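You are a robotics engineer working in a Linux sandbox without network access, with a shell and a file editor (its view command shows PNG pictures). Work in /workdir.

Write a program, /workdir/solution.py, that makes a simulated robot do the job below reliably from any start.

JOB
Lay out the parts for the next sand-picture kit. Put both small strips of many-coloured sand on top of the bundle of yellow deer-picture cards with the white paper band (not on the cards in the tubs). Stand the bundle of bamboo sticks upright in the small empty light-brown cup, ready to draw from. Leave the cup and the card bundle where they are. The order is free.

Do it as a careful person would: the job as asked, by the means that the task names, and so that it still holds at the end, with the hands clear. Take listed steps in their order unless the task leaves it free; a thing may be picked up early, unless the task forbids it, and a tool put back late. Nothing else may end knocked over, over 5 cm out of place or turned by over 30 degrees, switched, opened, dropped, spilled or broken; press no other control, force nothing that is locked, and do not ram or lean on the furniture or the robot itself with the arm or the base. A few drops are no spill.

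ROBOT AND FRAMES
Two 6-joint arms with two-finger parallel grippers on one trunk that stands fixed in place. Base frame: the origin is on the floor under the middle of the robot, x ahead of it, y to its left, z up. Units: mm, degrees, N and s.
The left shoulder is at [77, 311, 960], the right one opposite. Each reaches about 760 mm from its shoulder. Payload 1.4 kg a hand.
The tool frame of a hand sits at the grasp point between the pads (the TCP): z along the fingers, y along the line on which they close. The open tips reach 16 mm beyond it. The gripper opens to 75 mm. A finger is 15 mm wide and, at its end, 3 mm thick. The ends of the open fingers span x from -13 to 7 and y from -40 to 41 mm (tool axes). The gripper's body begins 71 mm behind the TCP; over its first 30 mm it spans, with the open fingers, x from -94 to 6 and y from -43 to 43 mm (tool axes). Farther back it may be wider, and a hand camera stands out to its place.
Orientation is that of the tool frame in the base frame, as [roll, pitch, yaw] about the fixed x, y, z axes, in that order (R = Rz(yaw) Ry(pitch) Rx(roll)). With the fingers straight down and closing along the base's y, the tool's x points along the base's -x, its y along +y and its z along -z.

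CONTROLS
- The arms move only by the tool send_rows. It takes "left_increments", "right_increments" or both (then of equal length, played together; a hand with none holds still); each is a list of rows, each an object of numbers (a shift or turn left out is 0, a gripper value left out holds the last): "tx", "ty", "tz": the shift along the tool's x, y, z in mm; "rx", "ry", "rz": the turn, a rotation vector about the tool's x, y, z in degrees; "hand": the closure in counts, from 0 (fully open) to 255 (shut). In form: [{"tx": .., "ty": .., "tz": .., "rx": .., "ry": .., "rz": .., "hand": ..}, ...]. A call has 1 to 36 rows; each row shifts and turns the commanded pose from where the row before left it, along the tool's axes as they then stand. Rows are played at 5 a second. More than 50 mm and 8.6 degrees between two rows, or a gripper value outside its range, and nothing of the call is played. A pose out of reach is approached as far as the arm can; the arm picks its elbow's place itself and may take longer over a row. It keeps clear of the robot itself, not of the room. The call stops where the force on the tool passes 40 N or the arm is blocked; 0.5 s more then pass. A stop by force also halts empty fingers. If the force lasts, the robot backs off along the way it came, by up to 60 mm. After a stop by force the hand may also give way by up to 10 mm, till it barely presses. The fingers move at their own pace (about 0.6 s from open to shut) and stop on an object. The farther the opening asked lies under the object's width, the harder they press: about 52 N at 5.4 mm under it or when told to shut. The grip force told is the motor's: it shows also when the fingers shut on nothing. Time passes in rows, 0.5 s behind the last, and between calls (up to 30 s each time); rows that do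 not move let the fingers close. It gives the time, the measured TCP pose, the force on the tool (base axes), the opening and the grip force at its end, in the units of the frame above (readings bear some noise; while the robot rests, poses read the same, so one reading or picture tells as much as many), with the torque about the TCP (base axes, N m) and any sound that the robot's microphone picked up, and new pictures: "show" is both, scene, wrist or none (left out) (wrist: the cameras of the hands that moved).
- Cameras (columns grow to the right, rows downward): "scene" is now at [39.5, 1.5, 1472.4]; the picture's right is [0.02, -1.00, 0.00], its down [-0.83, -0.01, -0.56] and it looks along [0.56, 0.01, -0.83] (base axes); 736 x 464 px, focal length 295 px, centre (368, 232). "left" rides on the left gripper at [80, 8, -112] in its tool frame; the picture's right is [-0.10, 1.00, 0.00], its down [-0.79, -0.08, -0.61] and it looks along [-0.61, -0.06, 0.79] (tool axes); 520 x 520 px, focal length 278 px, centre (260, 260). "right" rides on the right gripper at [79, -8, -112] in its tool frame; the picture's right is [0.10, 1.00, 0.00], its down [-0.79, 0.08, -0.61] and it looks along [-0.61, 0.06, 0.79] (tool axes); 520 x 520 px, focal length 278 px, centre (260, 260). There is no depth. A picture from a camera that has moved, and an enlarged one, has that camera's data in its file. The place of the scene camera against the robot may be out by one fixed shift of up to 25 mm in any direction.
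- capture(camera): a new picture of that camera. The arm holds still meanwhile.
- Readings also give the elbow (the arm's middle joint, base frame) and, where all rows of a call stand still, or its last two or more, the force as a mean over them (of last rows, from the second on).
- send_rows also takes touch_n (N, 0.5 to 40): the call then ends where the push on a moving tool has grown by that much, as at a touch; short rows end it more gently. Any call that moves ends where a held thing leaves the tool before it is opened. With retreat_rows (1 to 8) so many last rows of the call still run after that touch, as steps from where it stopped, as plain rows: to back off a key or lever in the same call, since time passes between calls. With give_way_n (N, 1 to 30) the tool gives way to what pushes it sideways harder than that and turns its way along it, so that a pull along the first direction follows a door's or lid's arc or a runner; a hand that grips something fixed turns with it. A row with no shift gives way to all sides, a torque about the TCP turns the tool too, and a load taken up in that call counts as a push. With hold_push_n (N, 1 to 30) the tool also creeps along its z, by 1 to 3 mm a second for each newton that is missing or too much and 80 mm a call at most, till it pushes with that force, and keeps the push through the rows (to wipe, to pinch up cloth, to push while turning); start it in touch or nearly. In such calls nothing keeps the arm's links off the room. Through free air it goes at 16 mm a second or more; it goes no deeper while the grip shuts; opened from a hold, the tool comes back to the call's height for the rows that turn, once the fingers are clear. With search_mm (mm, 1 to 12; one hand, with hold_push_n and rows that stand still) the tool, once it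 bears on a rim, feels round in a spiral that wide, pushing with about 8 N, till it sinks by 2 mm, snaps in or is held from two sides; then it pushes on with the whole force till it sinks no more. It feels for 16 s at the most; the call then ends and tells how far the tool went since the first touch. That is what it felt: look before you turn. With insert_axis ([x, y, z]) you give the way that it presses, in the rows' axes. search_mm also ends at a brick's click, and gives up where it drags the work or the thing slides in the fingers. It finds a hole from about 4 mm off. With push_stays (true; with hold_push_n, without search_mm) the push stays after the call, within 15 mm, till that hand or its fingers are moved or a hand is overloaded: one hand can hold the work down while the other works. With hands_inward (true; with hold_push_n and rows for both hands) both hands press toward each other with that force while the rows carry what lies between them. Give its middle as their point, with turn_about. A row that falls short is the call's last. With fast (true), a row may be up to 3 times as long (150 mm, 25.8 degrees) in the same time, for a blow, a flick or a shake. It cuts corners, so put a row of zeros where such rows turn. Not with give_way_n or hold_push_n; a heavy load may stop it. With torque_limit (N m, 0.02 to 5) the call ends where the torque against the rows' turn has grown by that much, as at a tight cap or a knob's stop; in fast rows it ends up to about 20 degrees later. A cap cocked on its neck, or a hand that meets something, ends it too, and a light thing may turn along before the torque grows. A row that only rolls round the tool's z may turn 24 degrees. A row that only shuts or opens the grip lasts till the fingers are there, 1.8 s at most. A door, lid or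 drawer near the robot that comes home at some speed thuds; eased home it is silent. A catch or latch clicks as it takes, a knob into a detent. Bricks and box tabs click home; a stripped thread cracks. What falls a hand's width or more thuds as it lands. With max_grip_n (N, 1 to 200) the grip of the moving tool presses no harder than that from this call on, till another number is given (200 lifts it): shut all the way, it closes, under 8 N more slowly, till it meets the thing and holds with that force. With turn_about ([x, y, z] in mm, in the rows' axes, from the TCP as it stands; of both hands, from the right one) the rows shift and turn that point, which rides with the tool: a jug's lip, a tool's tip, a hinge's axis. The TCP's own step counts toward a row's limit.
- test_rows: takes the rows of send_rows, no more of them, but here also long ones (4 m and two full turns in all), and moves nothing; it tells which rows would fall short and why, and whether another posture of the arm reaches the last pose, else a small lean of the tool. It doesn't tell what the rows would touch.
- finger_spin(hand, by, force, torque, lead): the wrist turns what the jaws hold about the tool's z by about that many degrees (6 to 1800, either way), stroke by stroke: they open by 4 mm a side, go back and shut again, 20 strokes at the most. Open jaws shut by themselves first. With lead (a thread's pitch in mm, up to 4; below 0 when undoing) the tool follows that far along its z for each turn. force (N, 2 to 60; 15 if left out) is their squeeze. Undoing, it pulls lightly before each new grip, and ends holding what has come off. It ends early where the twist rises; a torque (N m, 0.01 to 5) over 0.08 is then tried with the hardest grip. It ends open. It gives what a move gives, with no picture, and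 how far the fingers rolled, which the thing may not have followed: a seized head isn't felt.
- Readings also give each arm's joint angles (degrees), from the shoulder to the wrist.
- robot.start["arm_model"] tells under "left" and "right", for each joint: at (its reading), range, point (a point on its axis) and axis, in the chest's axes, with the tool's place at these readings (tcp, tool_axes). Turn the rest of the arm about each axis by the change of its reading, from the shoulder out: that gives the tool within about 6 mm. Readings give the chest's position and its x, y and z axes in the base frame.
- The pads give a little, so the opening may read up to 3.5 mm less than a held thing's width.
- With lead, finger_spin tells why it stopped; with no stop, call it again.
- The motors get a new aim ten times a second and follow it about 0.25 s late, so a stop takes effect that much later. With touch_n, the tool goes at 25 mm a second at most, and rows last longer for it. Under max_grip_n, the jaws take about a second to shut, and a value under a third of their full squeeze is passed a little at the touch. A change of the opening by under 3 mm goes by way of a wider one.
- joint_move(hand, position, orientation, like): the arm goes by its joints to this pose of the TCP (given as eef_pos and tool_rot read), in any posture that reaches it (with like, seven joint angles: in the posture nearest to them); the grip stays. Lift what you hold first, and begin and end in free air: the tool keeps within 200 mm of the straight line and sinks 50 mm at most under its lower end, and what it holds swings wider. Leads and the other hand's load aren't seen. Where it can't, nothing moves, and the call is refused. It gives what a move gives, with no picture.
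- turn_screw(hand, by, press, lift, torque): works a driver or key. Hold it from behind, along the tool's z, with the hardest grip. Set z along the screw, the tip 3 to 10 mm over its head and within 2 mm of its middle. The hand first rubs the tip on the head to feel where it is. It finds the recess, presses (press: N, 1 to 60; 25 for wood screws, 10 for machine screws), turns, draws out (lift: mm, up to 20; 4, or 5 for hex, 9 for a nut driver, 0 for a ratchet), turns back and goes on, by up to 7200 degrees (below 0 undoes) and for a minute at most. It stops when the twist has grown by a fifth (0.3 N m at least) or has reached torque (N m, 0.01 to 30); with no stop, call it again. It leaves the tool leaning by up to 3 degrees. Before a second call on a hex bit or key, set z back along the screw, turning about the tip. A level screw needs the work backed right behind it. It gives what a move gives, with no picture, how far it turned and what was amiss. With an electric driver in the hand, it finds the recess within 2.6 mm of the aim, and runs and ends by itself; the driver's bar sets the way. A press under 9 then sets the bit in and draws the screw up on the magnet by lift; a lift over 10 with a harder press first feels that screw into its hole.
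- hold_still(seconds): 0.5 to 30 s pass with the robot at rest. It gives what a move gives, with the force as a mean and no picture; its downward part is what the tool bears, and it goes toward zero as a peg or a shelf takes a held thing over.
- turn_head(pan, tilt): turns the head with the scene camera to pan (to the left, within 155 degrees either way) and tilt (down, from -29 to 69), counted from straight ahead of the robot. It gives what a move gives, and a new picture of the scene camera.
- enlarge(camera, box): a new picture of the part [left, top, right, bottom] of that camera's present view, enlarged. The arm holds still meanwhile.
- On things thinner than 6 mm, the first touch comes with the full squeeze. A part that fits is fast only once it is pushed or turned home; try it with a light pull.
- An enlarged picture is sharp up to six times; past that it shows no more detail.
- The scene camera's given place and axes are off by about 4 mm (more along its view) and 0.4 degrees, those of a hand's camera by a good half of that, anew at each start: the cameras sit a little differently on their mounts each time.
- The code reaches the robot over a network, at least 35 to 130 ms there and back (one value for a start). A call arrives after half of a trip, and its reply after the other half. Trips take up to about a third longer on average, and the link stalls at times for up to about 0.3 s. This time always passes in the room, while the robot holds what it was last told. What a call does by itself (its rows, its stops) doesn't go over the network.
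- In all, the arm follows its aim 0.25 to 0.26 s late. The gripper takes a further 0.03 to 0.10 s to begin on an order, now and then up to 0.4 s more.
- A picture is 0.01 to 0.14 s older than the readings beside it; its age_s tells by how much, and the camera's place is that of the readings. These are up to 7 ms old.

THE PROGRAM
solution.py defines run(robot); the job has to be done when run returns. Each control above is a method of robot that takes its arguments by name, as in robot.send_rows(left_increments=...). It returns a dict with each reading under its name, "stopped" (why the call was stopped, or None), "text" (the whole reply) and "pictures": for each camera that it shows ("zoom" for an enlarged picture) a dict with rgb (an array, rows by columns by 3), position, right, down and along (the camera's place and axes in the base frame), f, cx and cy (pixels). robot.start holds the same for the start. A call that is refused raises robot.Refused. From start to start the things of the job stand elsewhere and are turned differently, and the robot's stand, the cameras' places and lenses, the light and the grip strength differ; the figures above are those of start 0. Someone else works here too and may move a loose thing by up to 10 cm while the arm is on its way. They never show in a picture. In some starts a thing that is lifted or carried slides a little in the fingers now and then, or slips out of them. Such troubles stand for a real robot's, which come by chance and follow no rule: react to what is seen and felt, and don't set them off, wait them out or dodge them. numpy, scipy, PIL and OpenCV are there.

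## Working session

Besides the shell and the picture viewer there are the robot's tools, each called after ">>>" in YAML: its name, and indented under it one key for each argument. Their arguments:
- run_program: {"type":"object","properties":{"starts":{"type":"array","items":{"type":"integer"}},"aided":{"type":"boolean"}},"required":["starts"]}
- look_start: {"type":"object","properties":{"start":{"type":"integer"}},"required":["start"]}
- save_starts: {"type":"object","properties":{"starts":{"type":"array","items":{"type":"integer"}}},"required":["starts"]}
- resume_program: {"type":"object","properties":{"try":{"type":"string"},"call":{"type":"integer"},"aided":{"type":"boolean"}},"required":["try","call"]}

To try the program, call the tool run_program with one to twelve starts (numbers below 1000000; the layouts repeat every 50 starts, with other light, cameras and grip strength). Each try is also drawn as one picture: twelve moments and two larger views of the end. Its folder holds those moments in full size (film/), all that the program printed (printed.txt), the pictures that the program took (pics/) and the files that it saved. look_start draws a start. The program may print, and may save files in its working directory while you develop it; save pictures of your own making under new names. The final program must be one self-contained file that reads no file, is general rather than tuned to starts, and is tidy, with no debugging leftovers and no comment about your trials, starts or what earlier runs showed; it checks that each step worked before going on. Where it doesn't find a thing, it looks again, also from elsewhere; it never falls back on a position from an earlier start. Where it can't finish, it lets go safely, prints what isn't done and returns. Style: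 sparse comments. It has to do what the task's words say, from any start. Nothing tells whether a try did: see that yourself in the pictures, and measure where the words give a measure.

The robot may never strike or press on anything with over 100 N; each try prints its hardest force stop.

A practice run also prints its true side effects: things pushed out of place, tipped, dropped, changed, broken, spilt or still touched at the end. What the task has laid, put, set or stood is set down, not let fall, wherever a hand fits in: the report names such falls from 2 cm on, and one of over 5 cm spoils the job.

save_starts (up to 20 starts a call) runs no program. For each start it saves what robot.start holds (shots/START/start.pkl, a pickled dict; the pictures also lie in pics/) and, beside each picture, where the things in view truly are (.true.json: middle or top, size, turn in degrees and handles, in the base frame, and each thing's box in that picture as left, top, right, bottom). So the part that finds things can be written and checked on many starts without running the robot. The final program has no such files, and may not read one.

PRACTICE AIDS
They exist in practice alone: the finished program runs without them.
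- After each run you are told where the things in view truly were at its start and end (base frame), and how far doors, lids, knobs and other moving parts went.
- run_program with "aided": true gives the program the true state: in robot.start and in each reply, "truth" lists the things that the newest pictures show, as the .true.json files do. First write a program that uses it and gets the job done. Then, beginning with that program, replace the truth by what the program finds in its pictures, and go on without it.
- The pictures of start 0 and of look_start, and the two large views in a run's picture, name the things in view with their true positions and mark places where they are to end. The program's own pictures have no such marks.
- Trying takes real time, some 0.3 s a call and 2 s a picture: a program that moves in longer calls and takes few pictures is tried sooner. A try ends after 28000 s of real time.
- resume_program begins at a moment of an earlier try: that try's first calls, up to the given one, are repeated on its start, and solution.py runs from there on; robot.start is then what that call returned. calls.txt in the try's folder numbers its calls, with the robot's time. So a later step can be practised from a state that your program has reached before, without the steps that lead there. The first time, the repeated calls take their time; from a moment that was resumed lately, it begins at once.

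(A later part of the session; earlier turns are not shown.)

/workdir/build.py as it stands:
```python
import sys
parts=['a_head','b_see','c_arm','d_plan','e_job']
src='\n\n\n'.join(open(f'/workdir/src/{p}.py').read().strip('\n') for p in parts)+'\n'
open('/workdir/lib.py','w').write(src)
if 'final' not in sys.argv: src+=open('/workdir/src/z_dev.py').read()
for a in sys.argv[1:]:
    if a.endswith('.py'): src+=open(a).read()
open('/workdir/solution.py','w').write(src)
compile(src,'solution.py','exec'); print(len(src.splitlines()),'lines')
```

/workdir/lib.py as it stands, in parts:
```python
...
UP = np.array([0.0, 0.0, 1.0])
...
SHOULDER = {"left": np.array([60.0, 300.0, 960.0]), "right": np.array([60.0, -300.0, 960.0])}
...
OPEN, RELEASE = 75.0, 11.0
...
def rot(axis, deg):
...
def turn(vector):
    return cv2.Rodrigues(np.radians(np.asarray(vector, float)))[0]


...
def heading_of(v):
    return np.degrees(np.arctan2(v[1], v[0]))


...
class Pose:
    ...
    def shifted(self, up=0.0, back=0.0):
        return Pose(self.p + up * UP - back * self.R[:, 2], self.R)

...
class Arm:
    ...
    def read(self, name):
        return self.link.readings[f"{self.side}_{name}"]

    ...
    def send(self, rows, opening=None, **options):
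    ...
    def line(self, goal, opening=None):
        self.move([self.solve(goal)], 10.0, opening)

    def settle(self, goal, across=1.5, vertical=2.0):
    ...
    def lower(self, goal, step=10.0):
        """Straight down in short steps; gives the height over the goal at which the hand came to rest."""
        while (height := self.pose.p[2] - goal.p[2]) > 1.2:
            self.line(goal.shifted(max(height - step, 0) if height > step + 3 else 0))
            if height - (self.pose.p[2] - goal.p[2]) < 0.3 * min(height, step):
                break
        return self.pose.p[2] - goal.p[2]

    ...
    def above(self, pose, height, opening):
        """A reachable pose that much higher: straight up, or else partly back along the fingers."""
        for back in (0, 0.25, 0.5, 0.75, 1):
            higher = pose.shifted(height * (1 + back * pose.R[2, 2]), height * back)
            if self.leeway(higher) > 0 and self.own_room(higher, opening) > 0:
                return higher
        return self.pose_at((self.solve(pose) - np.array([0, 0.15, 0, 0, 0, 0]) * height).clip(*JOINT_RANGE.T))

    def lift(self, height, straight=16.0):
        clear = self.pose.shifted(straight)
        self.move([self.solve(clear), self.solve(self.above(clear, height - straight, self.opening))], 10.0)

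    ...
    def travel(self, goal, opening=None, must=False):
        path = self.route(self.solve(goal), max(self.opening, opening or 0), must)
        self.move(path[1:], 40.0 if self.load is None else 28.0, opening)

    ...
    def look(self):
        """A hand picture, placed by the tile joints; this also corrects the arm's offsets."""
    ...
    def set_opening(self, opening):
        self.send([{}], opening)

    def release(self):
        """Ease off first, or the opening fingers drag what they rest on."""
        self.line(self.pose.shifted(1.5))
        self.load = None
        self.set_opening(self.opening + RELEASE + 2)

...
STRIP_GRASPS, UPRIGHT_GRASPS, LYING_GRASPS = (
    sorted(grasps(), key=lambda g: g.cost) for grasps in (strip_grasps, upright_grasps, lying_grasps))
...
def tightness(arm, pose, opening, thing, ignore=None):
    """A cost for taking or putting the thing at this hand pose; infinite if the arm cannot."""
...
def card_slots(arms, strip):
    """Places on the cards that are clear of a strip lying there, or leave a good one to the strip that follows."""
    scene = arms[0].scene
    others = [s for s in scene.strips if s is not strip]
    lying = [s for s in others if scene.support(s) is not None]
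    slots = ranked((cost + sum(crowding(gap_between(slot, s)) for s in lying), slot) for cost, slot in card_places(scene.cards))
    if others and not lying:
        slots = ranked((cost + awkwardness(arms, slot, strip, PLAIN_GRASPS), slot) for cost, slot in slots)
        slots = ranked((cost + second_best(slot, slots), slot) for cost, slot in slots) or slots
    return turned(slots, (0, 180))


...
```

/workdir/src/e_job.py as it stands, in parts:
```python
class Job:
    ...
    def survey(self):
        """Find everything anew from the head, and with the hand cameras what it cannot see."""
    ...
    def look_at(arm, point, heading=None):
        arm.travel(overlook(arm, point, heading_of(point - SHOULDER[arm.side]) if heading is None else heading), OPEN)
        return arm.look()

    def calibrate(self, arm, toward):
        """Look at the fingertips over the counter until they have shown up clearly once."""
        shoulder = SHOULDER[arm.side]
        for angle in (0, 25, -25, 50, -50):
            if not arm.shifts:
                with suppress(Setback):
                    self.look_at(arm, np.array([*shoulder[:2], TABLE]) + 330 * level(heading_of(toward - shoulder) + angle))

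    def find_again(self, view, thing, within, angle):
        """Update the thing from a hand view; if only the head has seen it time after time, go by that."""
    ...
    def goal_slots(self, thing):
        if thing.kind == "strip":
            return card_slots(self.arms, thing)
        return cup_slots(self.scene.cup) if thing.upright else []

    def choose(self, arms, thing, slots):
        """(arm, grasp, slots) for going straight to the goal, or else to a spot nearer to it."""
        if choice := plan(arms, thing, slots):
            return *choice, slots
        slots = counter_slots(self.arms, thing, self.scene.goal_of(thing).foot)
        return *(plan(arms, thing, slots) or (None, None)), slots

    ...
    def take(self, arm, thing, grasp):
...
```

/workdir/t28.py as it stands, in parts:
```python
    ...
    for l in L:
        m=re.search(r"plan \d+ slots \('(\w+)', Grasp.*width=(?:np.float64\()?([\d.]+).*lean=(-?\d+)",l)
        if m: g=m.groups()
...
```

```bash
cd /workdir; grep -v "truth [sc]a\|find_c\|find_strips\|truth stick cup" runs/024_start24/log.txt | awk '/INJECTED/{n++} n>=2{print}' | grep -n "" | awk '/plan 0 slots/{f=1} f{print}' | grep -v "settle>line\|lower>line" | cut -c1-190 | sed 's/np.float64//g' | head -70
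```

```text
68:     plan 0 slots None 0.0s
69:     plan 282 slots ('right', Grasp(cost=2.0, width=30.0, spare=26, turn=0, lean=0, ahead=33.0, height=-10.5, skew=0.0)) 0.5s
70:109 t184 r bring>look_at>travel                     via0 p[ 257.7 -215.   922. ] err[-2.6  2.8 -2. ] tip146.0 F[-0.5 -0.2  0.7] o74.4
71:      truth stick bundle [264.0, -198.0, 775.0] -72.0 88
72:110 look#10 o74.4 aligned=True off[-1.3  0.8 -0.4  2.1  0.6  1.  21.3 -8.9 -0.7] p[ 260.8 -211.5  923. ] shift[ 1.2  1.2 -2.2] n4 0.2s
73:     find_sticks sticks [ 250.9 -221.8  773. ] h22 z[92.4 38.1  3.5] sc0.88 seen1.06 0.1s
74:     plan 0 slots None 0.0s
75:     plan 282 slots ('right', Grasp(cost=2.0, width=30.0, spare=26, turn=0, lean=0, ahead=33.0, height=-10.5, skew=0.0)) 0.5s
76:111 t188 r bring>take>travel                        via0 p[ 281.4 -211.6  828.8] err[ 1.4 -1.7 -1.6] tip52.8 F[-1.2  0.1  2.2] o74.4
77:      truth stick bundle [264.0, -198.0, 775.0] -72.0 88
78:112 look#11 o74.4 aligned=True off[-1.2  0.8 -0.6  2.3  0.6  1.  21.5 -8.7 -1.3] p[ 282.3 -210.7  829. ] shift[ 1.2  1.2 -2.2] n4 0.2s
83:     lowered to -1.2
84:    grip True o26.3
85:120 t204 r bring>take>lift                          via1 p[ 284.7 -208.5  817.7] err[5.3 1.3 5.7] tip41.6 F[ 2.   1.  -0.5] o26.3
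86:121 t208 r bring>_put>put>travel                    via3 p[324.7 -24.7 821.9] err[ 0.4 -0.5 -1. ] tip45.9 F[-2.7 -3.   1.4] o24.7
87:      truth stick bundle [303.0, -11.0, 819.0] 20.0 87
88:122 look#12 o24.7 aligned=True off[-1.4  0.9 -0.3  2.6  0.9  1.  21.8 -8.3 -1. ] p[324.8 -28.6 820.5] shift[ 1.2  1.2 -2.2] n4 0.2s
89:     coloured_share 0.00
94:     lowered to 0.6
95:127 t217 r bring>_put>put>release>line              via0 p[323.4 -25.6 776.8] err[-0.6 -1.6 -0.3] tip0.8 F[ 0.8  0.2 -1.9] o24.7
96:129 t220 r bring>_put>put>lift                      via1 p[325.4 -23.7 829.9] err[2.1 0.9 2.7] tip53.9 F[ 0.3 -0.1 -1.4] o37.7
97:130 t227 r survey>park>travel                       via0 p[  58.5 -515.6 1036.1] err[ 2.  -0.1  2.8] tip259.5 F[ 1.2 -2.3  0.9] o37.7
98:      truth stick bundle [301.0, -8.0, 774.0] 24.0 88
99:     find_sticks sticks [332.3 -45.8 773. ] h120 z[-50.3  86.3   3.5] sc0.90 seen1.08 0.3s
100:     plan 0 slots None 0.0s
101:     plan 335 slots ('left', Grasp(cost=0.0, width=30.0, spare=26, turn=180, lean=40, ahead=-43.0, height=-10.5, skew=0.0)) 4.2s
102:136 t241 l bring>look_at>travel                     via0 p[304.9  -8.  926.7] err[-2.3 -5.4  2.7] tip150.6 F[ 1.9 -2.2  0.6] o74.7
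103:      truth stick bundle [301.0, -8.0, 774.0] 24.0 88
104:137 look#13 o74.7 aligned=True off[-0.   0.2  0.3  1.   1.2 -0.4 24.6 -6.6 -0.4] p[303.7  -9.8 925.3] shift[ 1.3 -0.8 -0.8] n5 0.2s
105:     find_sticks sticks [332.7 -46.1 773. ] h120 z[-50.1  86.4   3.5] sc0.91 seen1.05 0.1s
106:     plan 0 slots None 0.0s
107:     plan 335 slots ('left', Grasp(cost=0.0, width=30.0, spare=26, turn=180, lean=40, ahead=-43.0, height=-10.5, skew=0.0)) 2.7s
108:138 t248 l bring>take>travel                        via0 p[305.2  -5.  833.8] err[-1.8 -3.2  3.5] tip58.0 F[ 2.1 -4.2 -0.4] o74.7
109:      truth stick bundle [301.0, -8.0, 774.0] 24.0 88
110:139 look#14 o74.7 aligned=True off[-0.   0.1  0.4  1.3  1.2  0.4 24.2 -7.8 -1. ] p[305.   -4.9 832.7] shift[ 1.9 -0.7 -0.9] n6 0.2s
116:     lowered to -1.0
118:    grip True o27.5
119:149 t264 l bring>take>lift                          via1 p[305.9  -4.  818.4] err[-0.6 -0.5  1.6] tip42.7 F[ 0.5  0.2 -4.1] o27.5
120:150 STOPPED stopped in row 10 (left hand): the held thing left the tool; the commanded pose is now the measured one
121:  !! SETBACK in move the stick bundle slipped out of the fingers
122:152 t273 l survey>park>travel                       via0 p[  68.3  501.5 1032.5] err[-0.5 -1.3 -0.4] tip255.9 F[ 0.4 -0.3 -2.6] o0.0
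123:      truth stick bundle [221.0, -144.0, 774.0] 92.0 89
124:     find_sticks sticks [ 267.5 -155.4  773. ] h-179 z[-99.9  -1.9   3.5] sc0.92 seen1.04 0.4s
125:     plan 0 slots None 0.0s
126:     plan 346 slots ('right', Grasp(cost=0.0, width=30.0, spare=26, turn=180, lean=0, ahead=-47.0, height=-10.5, skew=0.0)) 2.4s
127:158 t284 r bring>look_at>travel                     via0 p[ 215.8 -155.9  922.2] err[-1.7  0.5 -1.8] tip146.1 F[-2.2 -0.7  1.3] o74.7
128:      truth stick bundle [221.0, -144.0, 774.0] 92.0 89
129:159 look#15 o74.7 aligned=True off[-1.5  0.6 -0.5  2.5  1.   0.9 20.8 -8.6 -2.2] p[ 215.8 -155.7  922.5] shift[ 1.2  1.4 -2.4] n5 0.3s
130:     find_sticks sticks [ 267.  -155.2  773. ] h-179 z[-99.9  -2.1   3.5] sc0.94 seen1.01 0.3s
131:     plan 0 slots None 0.0s
132:     plan 346 slots ('right', Grasp(cost=0.0, width=30.0, spare=26, turn=180, lean=0, ahead=-47.0, height=-10.5, skew=0.0)) 1.8s
133:160 t291 r bring>take>travel                        via2 p[ 217.3 -158.3  830.5] err[-1.2 -2.   0. ] tip54.5 F[-1.1  1.3  2. ] o74.7
134:      truth stick bundle [221.0, -144.0, 774.0] 92.0 89
135:161 look#16 o74.7 aligned=True off[-1.4  0.5 -0.4  2.3  1.1  0.8 20.8 -8.8 -2. ] p[ 217.5 -158.4  830.4] shift[ 1.2  1.4 -2.2] n6 0.2s
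141:     lowered to 0.8
142:    grip True o27.6
143:170 t305 r bring>take>lift                          via1 p[ 222.  -154.   819.5] err[3.8 2.1 5.5] tip43.4 F[ 0.9 -0.8 -2. ] o21.6
144:171 STOPPED stopped in row 1 (right hand): the held thing left the tool; the commanded pose is now the measured one
145:  !! SETBACK in move the stick bundle slipped out of the fingers
146:173 t311 r survey>park>travel                       via0 p[  53.8 -516.4 1033.3] err[-1.   0.5 -0.4] tip256.7 F[ 0.5 -2.6 -1.1] o0.0
147:      truth stick bundle [-171.0, -267.0, 15.0] -48.0 88
148:     find_sticks None 0.3s
149:179 t319 r survey>search>look_at>travel             via0 p[ 253.4 -162.3  963.8] err[-1.7  2.3 -1.3] tip187.8 F[0.7 0.8 2.1] o74.8
150:      truth stick bundle [-171.0, -267.0, 15.0] -48.0 88
151:180 look#17 o74.8 aligned=True off[-1.4  0.4 -0.3  2.4  0.9  1.  20.5 -8.6 -2.2] p[ 251.9 -162.2  963.8] shift[ 1.2  1.4 -2.2] n6 0.2s
152:     find_sticks None 0.0s
153:181 t325 r survey>search>park>travel                via0 p[  54.4 -517.7 1037.7] err[-1.  -1.8  4.2] tip261.0 F[ 2.  -0.4 -1.7] o74.8
154:182 t330 l survey>search>look_at>travel             via0 p[195.6  16.2 911.9] err[ 4.1 -1.9  1.9] tip135.8 F[-0.5  1.9  1.8] o74.8
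155:183 look#18 o74.8 aligned=True off[ 0.2  0.2  0.4  1.1  1.2  0.  23.4 -8.2 -1.2] p[196.1  15.8 911.1] shift[ 1.9 -0.7 -0.9] n6 0.3s
156:     find_sticks None 0.0s
```

```bash
cd /workdir; cp solution.py /tmp/sol_keep.py; grep -n "^16[5-9]\|^170" runs/024_start24/calls.txt | cut -c1-250; cat > solution.py <<'E'
import numpy as np
def show(tag,r):
    t=[(t['centre'],t['tilt'],t['yaw']) for t in r['truth'] if t['name']=='stick bundle']
    print(tag,r['right_eef_pos'],r['right_tool_rot'],r['right_opening'],r['right_grip_force'],r['right_ft_force'],t)
def run(robot):
    show('start',robot.start)
    r=robot.send_rows(right_increments=[{}]*5,show='wrist'); show('still',r)
    for i in range(8):
        r=robot.send_rows(right_increments=[{'tz':-4}],show='wrist' if i in(3,7) else 'none'); show('up',r)
E
```

```text
165:165 297.0 s send_rows
166:166 298.2 s send_rows
167:167 299.0 s send_rows
168:168 302.0 s send_rows
169:169 302.8 s send_rows
170:170 304.6 s send_rows
```

>>> resume_program:
  try: "runs/024_start24"
  call: 169
  aided: true

```text
start 24: the program ran to its end; ended at 306 s after 9 calls; force stops 0; side effects: none; picture: runs/026_start24/film.png
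truly, at the start (base frame, mm): sand strip middle [338.0, 190.0, 763.0], turned -90.0 degrees; card bundle middle [274.0, 69.0, 770.0], turned 13.0 degrees; sand strip middle [462.0, 111.0, 763.0], turned -22.0 degrees; stick bundle middle [215.0, -228.0, 792.0], turned -136.0 degrees; stick cup top [327.0, -148.0, 764.0], turned -149.0 degrees; stick cup middle [327.0, -148.0, 784.0], turned -149.0 degrees
truly, at the end (base frame, mm): sand strip middle [243.0, 78.0, 783.0], turned -84.0 degrees; card bundle middle [274.0, 69.0, 770.0], turned 13.0 degrees; sand strip middle [293.0, 77.0, 783.0], turned -76.0 degrees; stick cup top [327.0, -148.0, 764.0], turned -149.0 degrees; stick cup middle [327.0, -148.0, 784.0], turned -149.0 degrees
start [199.2, -137.5, 780.1] [177.6, 1.3, -176.7] 0.2 19.5 [-0.2, 0.7, 0.8] [([101.0, -198.0, 60.0], 88, 128.0)]
still [199.2, -137.5, 780.1] [177.6, 1.3, -176.7] 0.2 18.9 [0.5, -0.3, 0.2] [([101.0, -198.0, 60.0], 88, 128.0)]
up [196.7, -139.7, 781.5] [178.0, 0.7, -176.7] 0.2 19.9 [0.2, 0.2, -3.2] [([101.0, -198.0, 60.0], 88, 128.0)]
up [197.3, -140.0, 785.5] [177.9, 0.8, -176.8] 0.2 19.7 [-0.5, 0.6, -2.2] [([101.0, -198.0, 60.0], 88, 128.0)]
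up [196.8, -140.3, 788.9] [178.0, 0.8, -176.8] 0.2 19.2 [0.5, 0.7, -1.8] [([101.0, -198.0, 60.0], 88, 128.0)]
up [196.7, -140.8, 793.4] [178.0, 0.7, -176.8] 0.2 19.3 [0.9, -0.1, -2.8] [([101.0, -198.0, 60.0], 88, 128.0)]
up [196.8, -140.5, 797.4] [178.0, 0.7, -176.8] 0.2 19.5 [-0.7, 1.7, -4.0] [([101.0, -198.0, 60.0], 88, 128.0)]
up [197.1, -140.5, 801.0] [178.0, 0.7, -176.8] 0.2 19.7 [-0.5, 0.6, -3.8] [([101.0, -198.0, 60.0], 88, 128.0)]
up [197.8, -140.1, 805.3] [177.9, 0.8, -176.8] 0.2 19.7 [-1.0, 0.0, -1.8] [([101.0, -198.0, 60.0], 88, 128.0)]
up [196.7, -141.2, 808.8] [178.0, 0.7, -176.8] 0.2 19.3 [-0.5, 0.2, -1.6] [([101.0, -198.0, 60.0], 88, 128.0)]
```

```bash
cd /workdir; cat > src/i_lying.py <<'E'

def _work(self):
    self.survey(); th=self.scene.sticks
    arm,grasp,slots=self.choose(self.arms,th,self.goal_slots(th))
    self.calibrate(arm,th.foot); self.find_again(self.look_at(arm,th.middle,th.heading+grasp.turn),th,130,180)
    self.take(arm,th,grasp)
    P=arm.pose; h=heading_of(P.p-SHOULDER[arm.side])
    arm.travel(Pose(P.p-15*UP,turn(rot(2,h)@[0,25,0])@P.R)); arm.set_opening(arm.opening+20); arm.load=None; arm.lift(50)
    def tr(tag):
        r=self.link.readings; t=[t for t in r['truth'] if t['name']=='stick bundle'][0]; P=arm.pose
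        print(tag,'rel',np.round((np.array(t['centre'])+self.scene.base-P.p)@P.R,1),t['tilt'],t['yaw'],'o',arm.opening,'g',arm.read('grip_force'))
    for force,along in ((20,47),(8,47),(45,47),(20,33),(20,40),(8,40),(20,47)):
        self.survey(); th=self.scene.sticks
        if th is None or th.upright: print('not lying'); return
        arm,g=min(((a,g) for a in self.arms for g in LYING_GRASPS if g.cost==0 and abs(g.lean)<10),key=lambda ag:tightness(ag[0],ag[1].pose(th),ag[1].opening,th)+abs(ag[1].lean)/10)
        g=replace(g,ahead=-along if g.turn else along)
        self.find_again(self.look_at(arm,th.middle,th.heading+g.turn),th,130,180)
        pose=g.pose(th); arm.travel(arm.above(pose,52,OPEN)); arm.look(); arm.set_opening(g.opening); arm.settle(pose.shifted(28),2,3); arm.lower(pose); arm.settle(pose)
        print('---',force,along,arm.side,g.turn,g.lean); tr('before'); arm.send([{}],0,max_grip_n=force); tr('shut'); arm.send([{}]*3); tr('still')
        for k in range(2): arm.line(arm.pose.shifted(6)); tr('up')
        arm.send([{}]*15); tr('3 s')
        arm.lower(pose); arm.release(); arm.lift(50)
Job.work=_work
E
python3 build.py src/i_lying.py
```

```text
1570 lines
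```

>>> run_program:
  starts: [14]
  aided: true

```text
start 14: the program ran to its end; ended at 45 s after 28 calls; force stops 0; side effects: none; picture: runs/027_start14/film.png
truly, at the start (base frame, mm): sand strip middle [641.0, 153.0, 763.0], turned 154.0 degrees; card bundle middle [389.0, -31.0, 770.0], turned -116.0 degrees; sand strip middle [647.0, 61.0, 763.0], turned -74.0 degrees; stick bundle middle [423.0, -409.0, 792.0], turned 71.0 degrees; stick cup top [459.0, -266.0, 764.0], turned 160.0 degrees; stick cup middle [459.0, -266.0, 784.0], turned 160.0 degrees; green mat middle [598.0, 436.0, 761.0]; top stock drawer middle [490.0, -170.0, 614.0], slid to 0.0 (shut 0.0, open 475.0); small usb plug middle [446.0, 727.0, 763.0], turned -30.0 degrees
truly, at the end (base frame, mm): sand strip middle [641.0, 153.0, 763.0], turned 154.0 degrees; card bundle middle [389.0, -31.0, 770.0], turned -116.0 degrees; sand strip middle [647.0, 61.0, 763.0], turned -74.0 degrees; stick bundle middle [447.0, -418.0, 792.0], turned 64.0 degrees; stick cup top [459.0, -266.0, 764.0], turned 160.0 degrees
truly, parts that move: top stock drawer slides from 0 (shut) to 475 (open) mm: 0 at the start, 0 to 0 on the way, 0 at the end; second stock drawer slides from 0 (shut) to 475 (open) mm: 0 at the start, 0 to 0 on the way, 0 at the end
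not lying
```

```bash
cd /workdir; sed -i 's/Pose(P.p-15\*UP,turn(rot(2,h)@\[0,25,0\])@P.R)/Pose(P.p-18*UP-20*level(h),turn(rot(2,h)@[0,-48,0])@P.R)/' src/i_lying.py; python3 build.py src/i_lying.py
```

```text
1570 lines
```

>>> run_program:
  starts: [14]
  aided: true

```text
start 14: the program ran to its end; ended at 321 s after 205 calls; force stops 0; side effects: none; picture: runs/028_start14/film.png
truly, at the start (base frame, mm): sand strip middle [641.0, 153.0, 763.0], turned 154.0 degrees; card bundle middle [389.0, -31.0, 770.0], turned -116.0 degrees; sand strip middle [647.0, 61.0, 763.0], turned -74.0 degrees; stick bundle middle [423.0, -409.0, 792.0], turned 71.0 degrees; stick cup top [459.0, -266.0, 764.0], turned 160.0 degrees; stick cup middle [459.0, -266.0, 784.0], turned 160.0 degrees; green mat middle [598.0, 436.0, 761.0]; top stock drawer middle [490.0, -170.0, 614.0], slid to 0.0 (shut 0.0, open 475.0); small usb plug middle [446.0, 727.0, 763.0], turned -30.0 degrees
truly, at the end (base frame, mm): sand strip middle [641.0, 153.0, 763.0], turned 154.0 degrees; card bundle middle [389.0, -31.0, 770.0], turned -116.0 degrees; sand strip middle [647.0, 61.0, 763.0], turned -74.0 degrees; stick bundle middle [393.0, -408.0, 775.0], turned 73.0 degrees; stick cup top [459.0, -266.0, 764.0], turned 160.0 degrees; stick cup middle [459.0, -266.0, 784.0], turned 160.0 degrees; top stock drawer middle [490.0, -170.0, 614.0], slid to 0.0 (shut 0.0, open 475.0); olive towel middle [695.0, -551.0, 781.0]; marker pen middle [555.0, -738.0, 769.0], turned -78.0 degrees; second stock drawer middle [490.0, -170.0, 492.0], slid to 0.0 (shut 0.0, open 475.0); power bank middle [784.0, -521.0, 768.0], turned -90.0 degrees
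truly, parts that move: top stock drawer slides from 0 (shut) to 475 (open) mm: 0 at the start, 0 to 0 on the way, 0 at the end; second stock drawer slides from 0 (shut) to 475 (open) mm: 0 at the start, 0 to 0 on the way, 0 at the end
--- 20 47 right 180 0
before rel [-16.1   0.8   5.2] 88 74.0 o 55.8 g 0.0
shut rel [-16.7   1.    6.2] 88 72.0 o 27.2 g 16.3
still rel [-16.7   0.5   6.2] 88 72.0 o 27.2 g 16.1
up rel [-15.7  -0.    6.5] 89 72.0 o 27.2 g 16.0
up rel [-15.6   0.4   6.1] 89 72.0 o 27.2 g 15.7
3 s rel [-16.    0.7   6.9] 89 72.0 o 27.2 g 16.2
--- 8 47 right 180 0
before rel [-17.    0.1   5.5] 88 72.0 o 55.8 g 0.0
shut rel [-18.    1.1   3.1] 88 71.0 o 27.9 g 10.7
still rel [-18.3   0.2   3. ] 88 71.0 o 27.9 g 10.8
up rel [-17.7  -0.4   3.1] 89 72.0 o 27.9 g 11.2
up rel [-17.2  -0.3   3.9] 90 72.0 o 27.9 g 10.1
3 s rel [-17.9  -0.1   2.9] 90 72.0 o 27.9 g 10.9
--- 45 47 right 180 0
before rel [-17.1   1.4   4.3] 88 71.0 o 55.2 g 0.1
shut rel [-17.2   0.4   3.4] 88 72.0 o 27.2 g 41.5
still rel [-17.3   0.4   3.4] 88 72.0 o 27.2 g 41.8
up rel [-17.8   0.4   4. ] 88 72.0 o 27.2 g 41.4
up rel [-17.3   0.4   4.2] 88 72.0 o 27.2 g 41.0
3 s rel [-16.9   0.4   3.3] 88 72.0 o 27.2 g 41.8
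--- 20 33 right 180 0
before rel [-3.8  1.   3.6] 88 72.0 o 55.8 g 0.1
shut rel [-3.2  0.1  3.5] 88 72.0 o 24.6 g 15.7
still rel [-3.  -0.2  3.6] 88 72.0 o 24.6 g 15.8
up rel [-3.8 -0.3  3.5] 88 72.0 o 24.6 g 15.9
up rel [-3.2  0.1  4.4] 88 72.0 o 24.6 g 15.9
3 s rel [-3.2  0.4  4.5] 88 72.0 o 24.6 g 15.9
--- 20 40 right 180 0
before rel [-9.1  1.1  5.6] 88 72.0 o 55.7 g 0.1
shut rel [-10.3   0.8   4.2] 88 73.0 o 25.8 g 15.7
still rel [-10.2   0.5   4.1] 88 73.0 o 25.8 g 15.8
up rel [-9.7 -0.2  4.2] 88 73.0 o 25.8 g 16.0
up rel [-10.1   0.1   4.8] 88 73.0 o 25.8 g 15.9
3 s rel [-9.8  0.1  4. ] 88 73.0 o 25.8 g 15.9
--- 8 40 right 180 0
before rel [-10.3   1.6   5.6] 88 73.0 o 56.0 g 0.1
shut rel [-11.1   0.6   4.3] 88 73.0 o 26.4 g 6.7
still rel [-11.1   0.6   4.2] 88 73.0 o 26.4 g 6.9
up rel [-10.2   1.1   4.5] 88 73.0 o 26.4 g 7.3
up rel [-10.6   0.7   4.6] 88 73.0 o 26.4 g 7.2
3 s rel [-10.3   0.8   4.8] 88 73.0 o 26.4 g 7.0
--- 20 47 right 180 0
before rel [-17.2   0.3   4. ] 88 72.0 o 55.5 g 0.1
shut rel [-18.7   0.7   2.5] 88 73.0 o 27.4 g 16.2
still rel [-19.1   0.5   2.5] 88 73.0 o 27.4 g 15.2
up rel [-19.2   0.7   2.4] 89 73.0 o 27.4 g 16.0
up rel [-18.8  -0.3   2.9] 89 73.0 o 27.4 g 16.1
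3 s rel [-18.5  -0.3   3.1] 89 73.0 o 27.4 g 16.0
```

```bash
cd /workdir && ls && wc -l src/*.py && cat build.py
```

```text
base.py
brief.py
build.py
data.py
dv.py
e1.py
e2.py
e3.py
e4.py
e5.py
kin.py
lib.py
mm.py
mont.py
nudge.py
ov.py
pics
plot.py
probe_body.py
rows53.py
runs
shots
solution.py
src
src_v1
start0
sub.py
summ.py
t1.py
t10.py
t11.py
t12.py
t13.py
t14.py
t15.py
t16.py
t17.py
t18.py
t19.py
t2.py
t20.py
t21.py
t22.py
t23.py
t24.py
t25.py
t26.py
t27.py
t28.py
t29.py
t3.py
t30.py
t31.py
t4.py
t5.py
t6.py
t7.py
t8.py
t9.py
tbl.py
v
vis0.py
   81 src/a_head.py
  526 src/b_see.py
  433 src/c_arm.py
  194 src/d_plan.py
  228 src/e_job.py
   21 src/i_drop.py
   23 src/i_lying.py
   83 src/z_dev.py
 1589 total
import sys
parts=['a_head','b_see','c_arm','d_plan','e_job']
src='\n\n\n'.join(open(f'/workdir/src/{p}.py').read().strip('\n') for p in parts)+'\n'
open('/workdir/lib.py','w').write(src)
if 'final' not in sys.argv: src+=open('/workdir/src/z_dev.py').read()
for a in sys.argv[1:]:
    if a.endswith('.py'): src+=open(a).read()
open('/workdir/solution.py','w').write(src)
compile(src,'solution.py','exec'); print(len(src.splitlines()),'lines')
```

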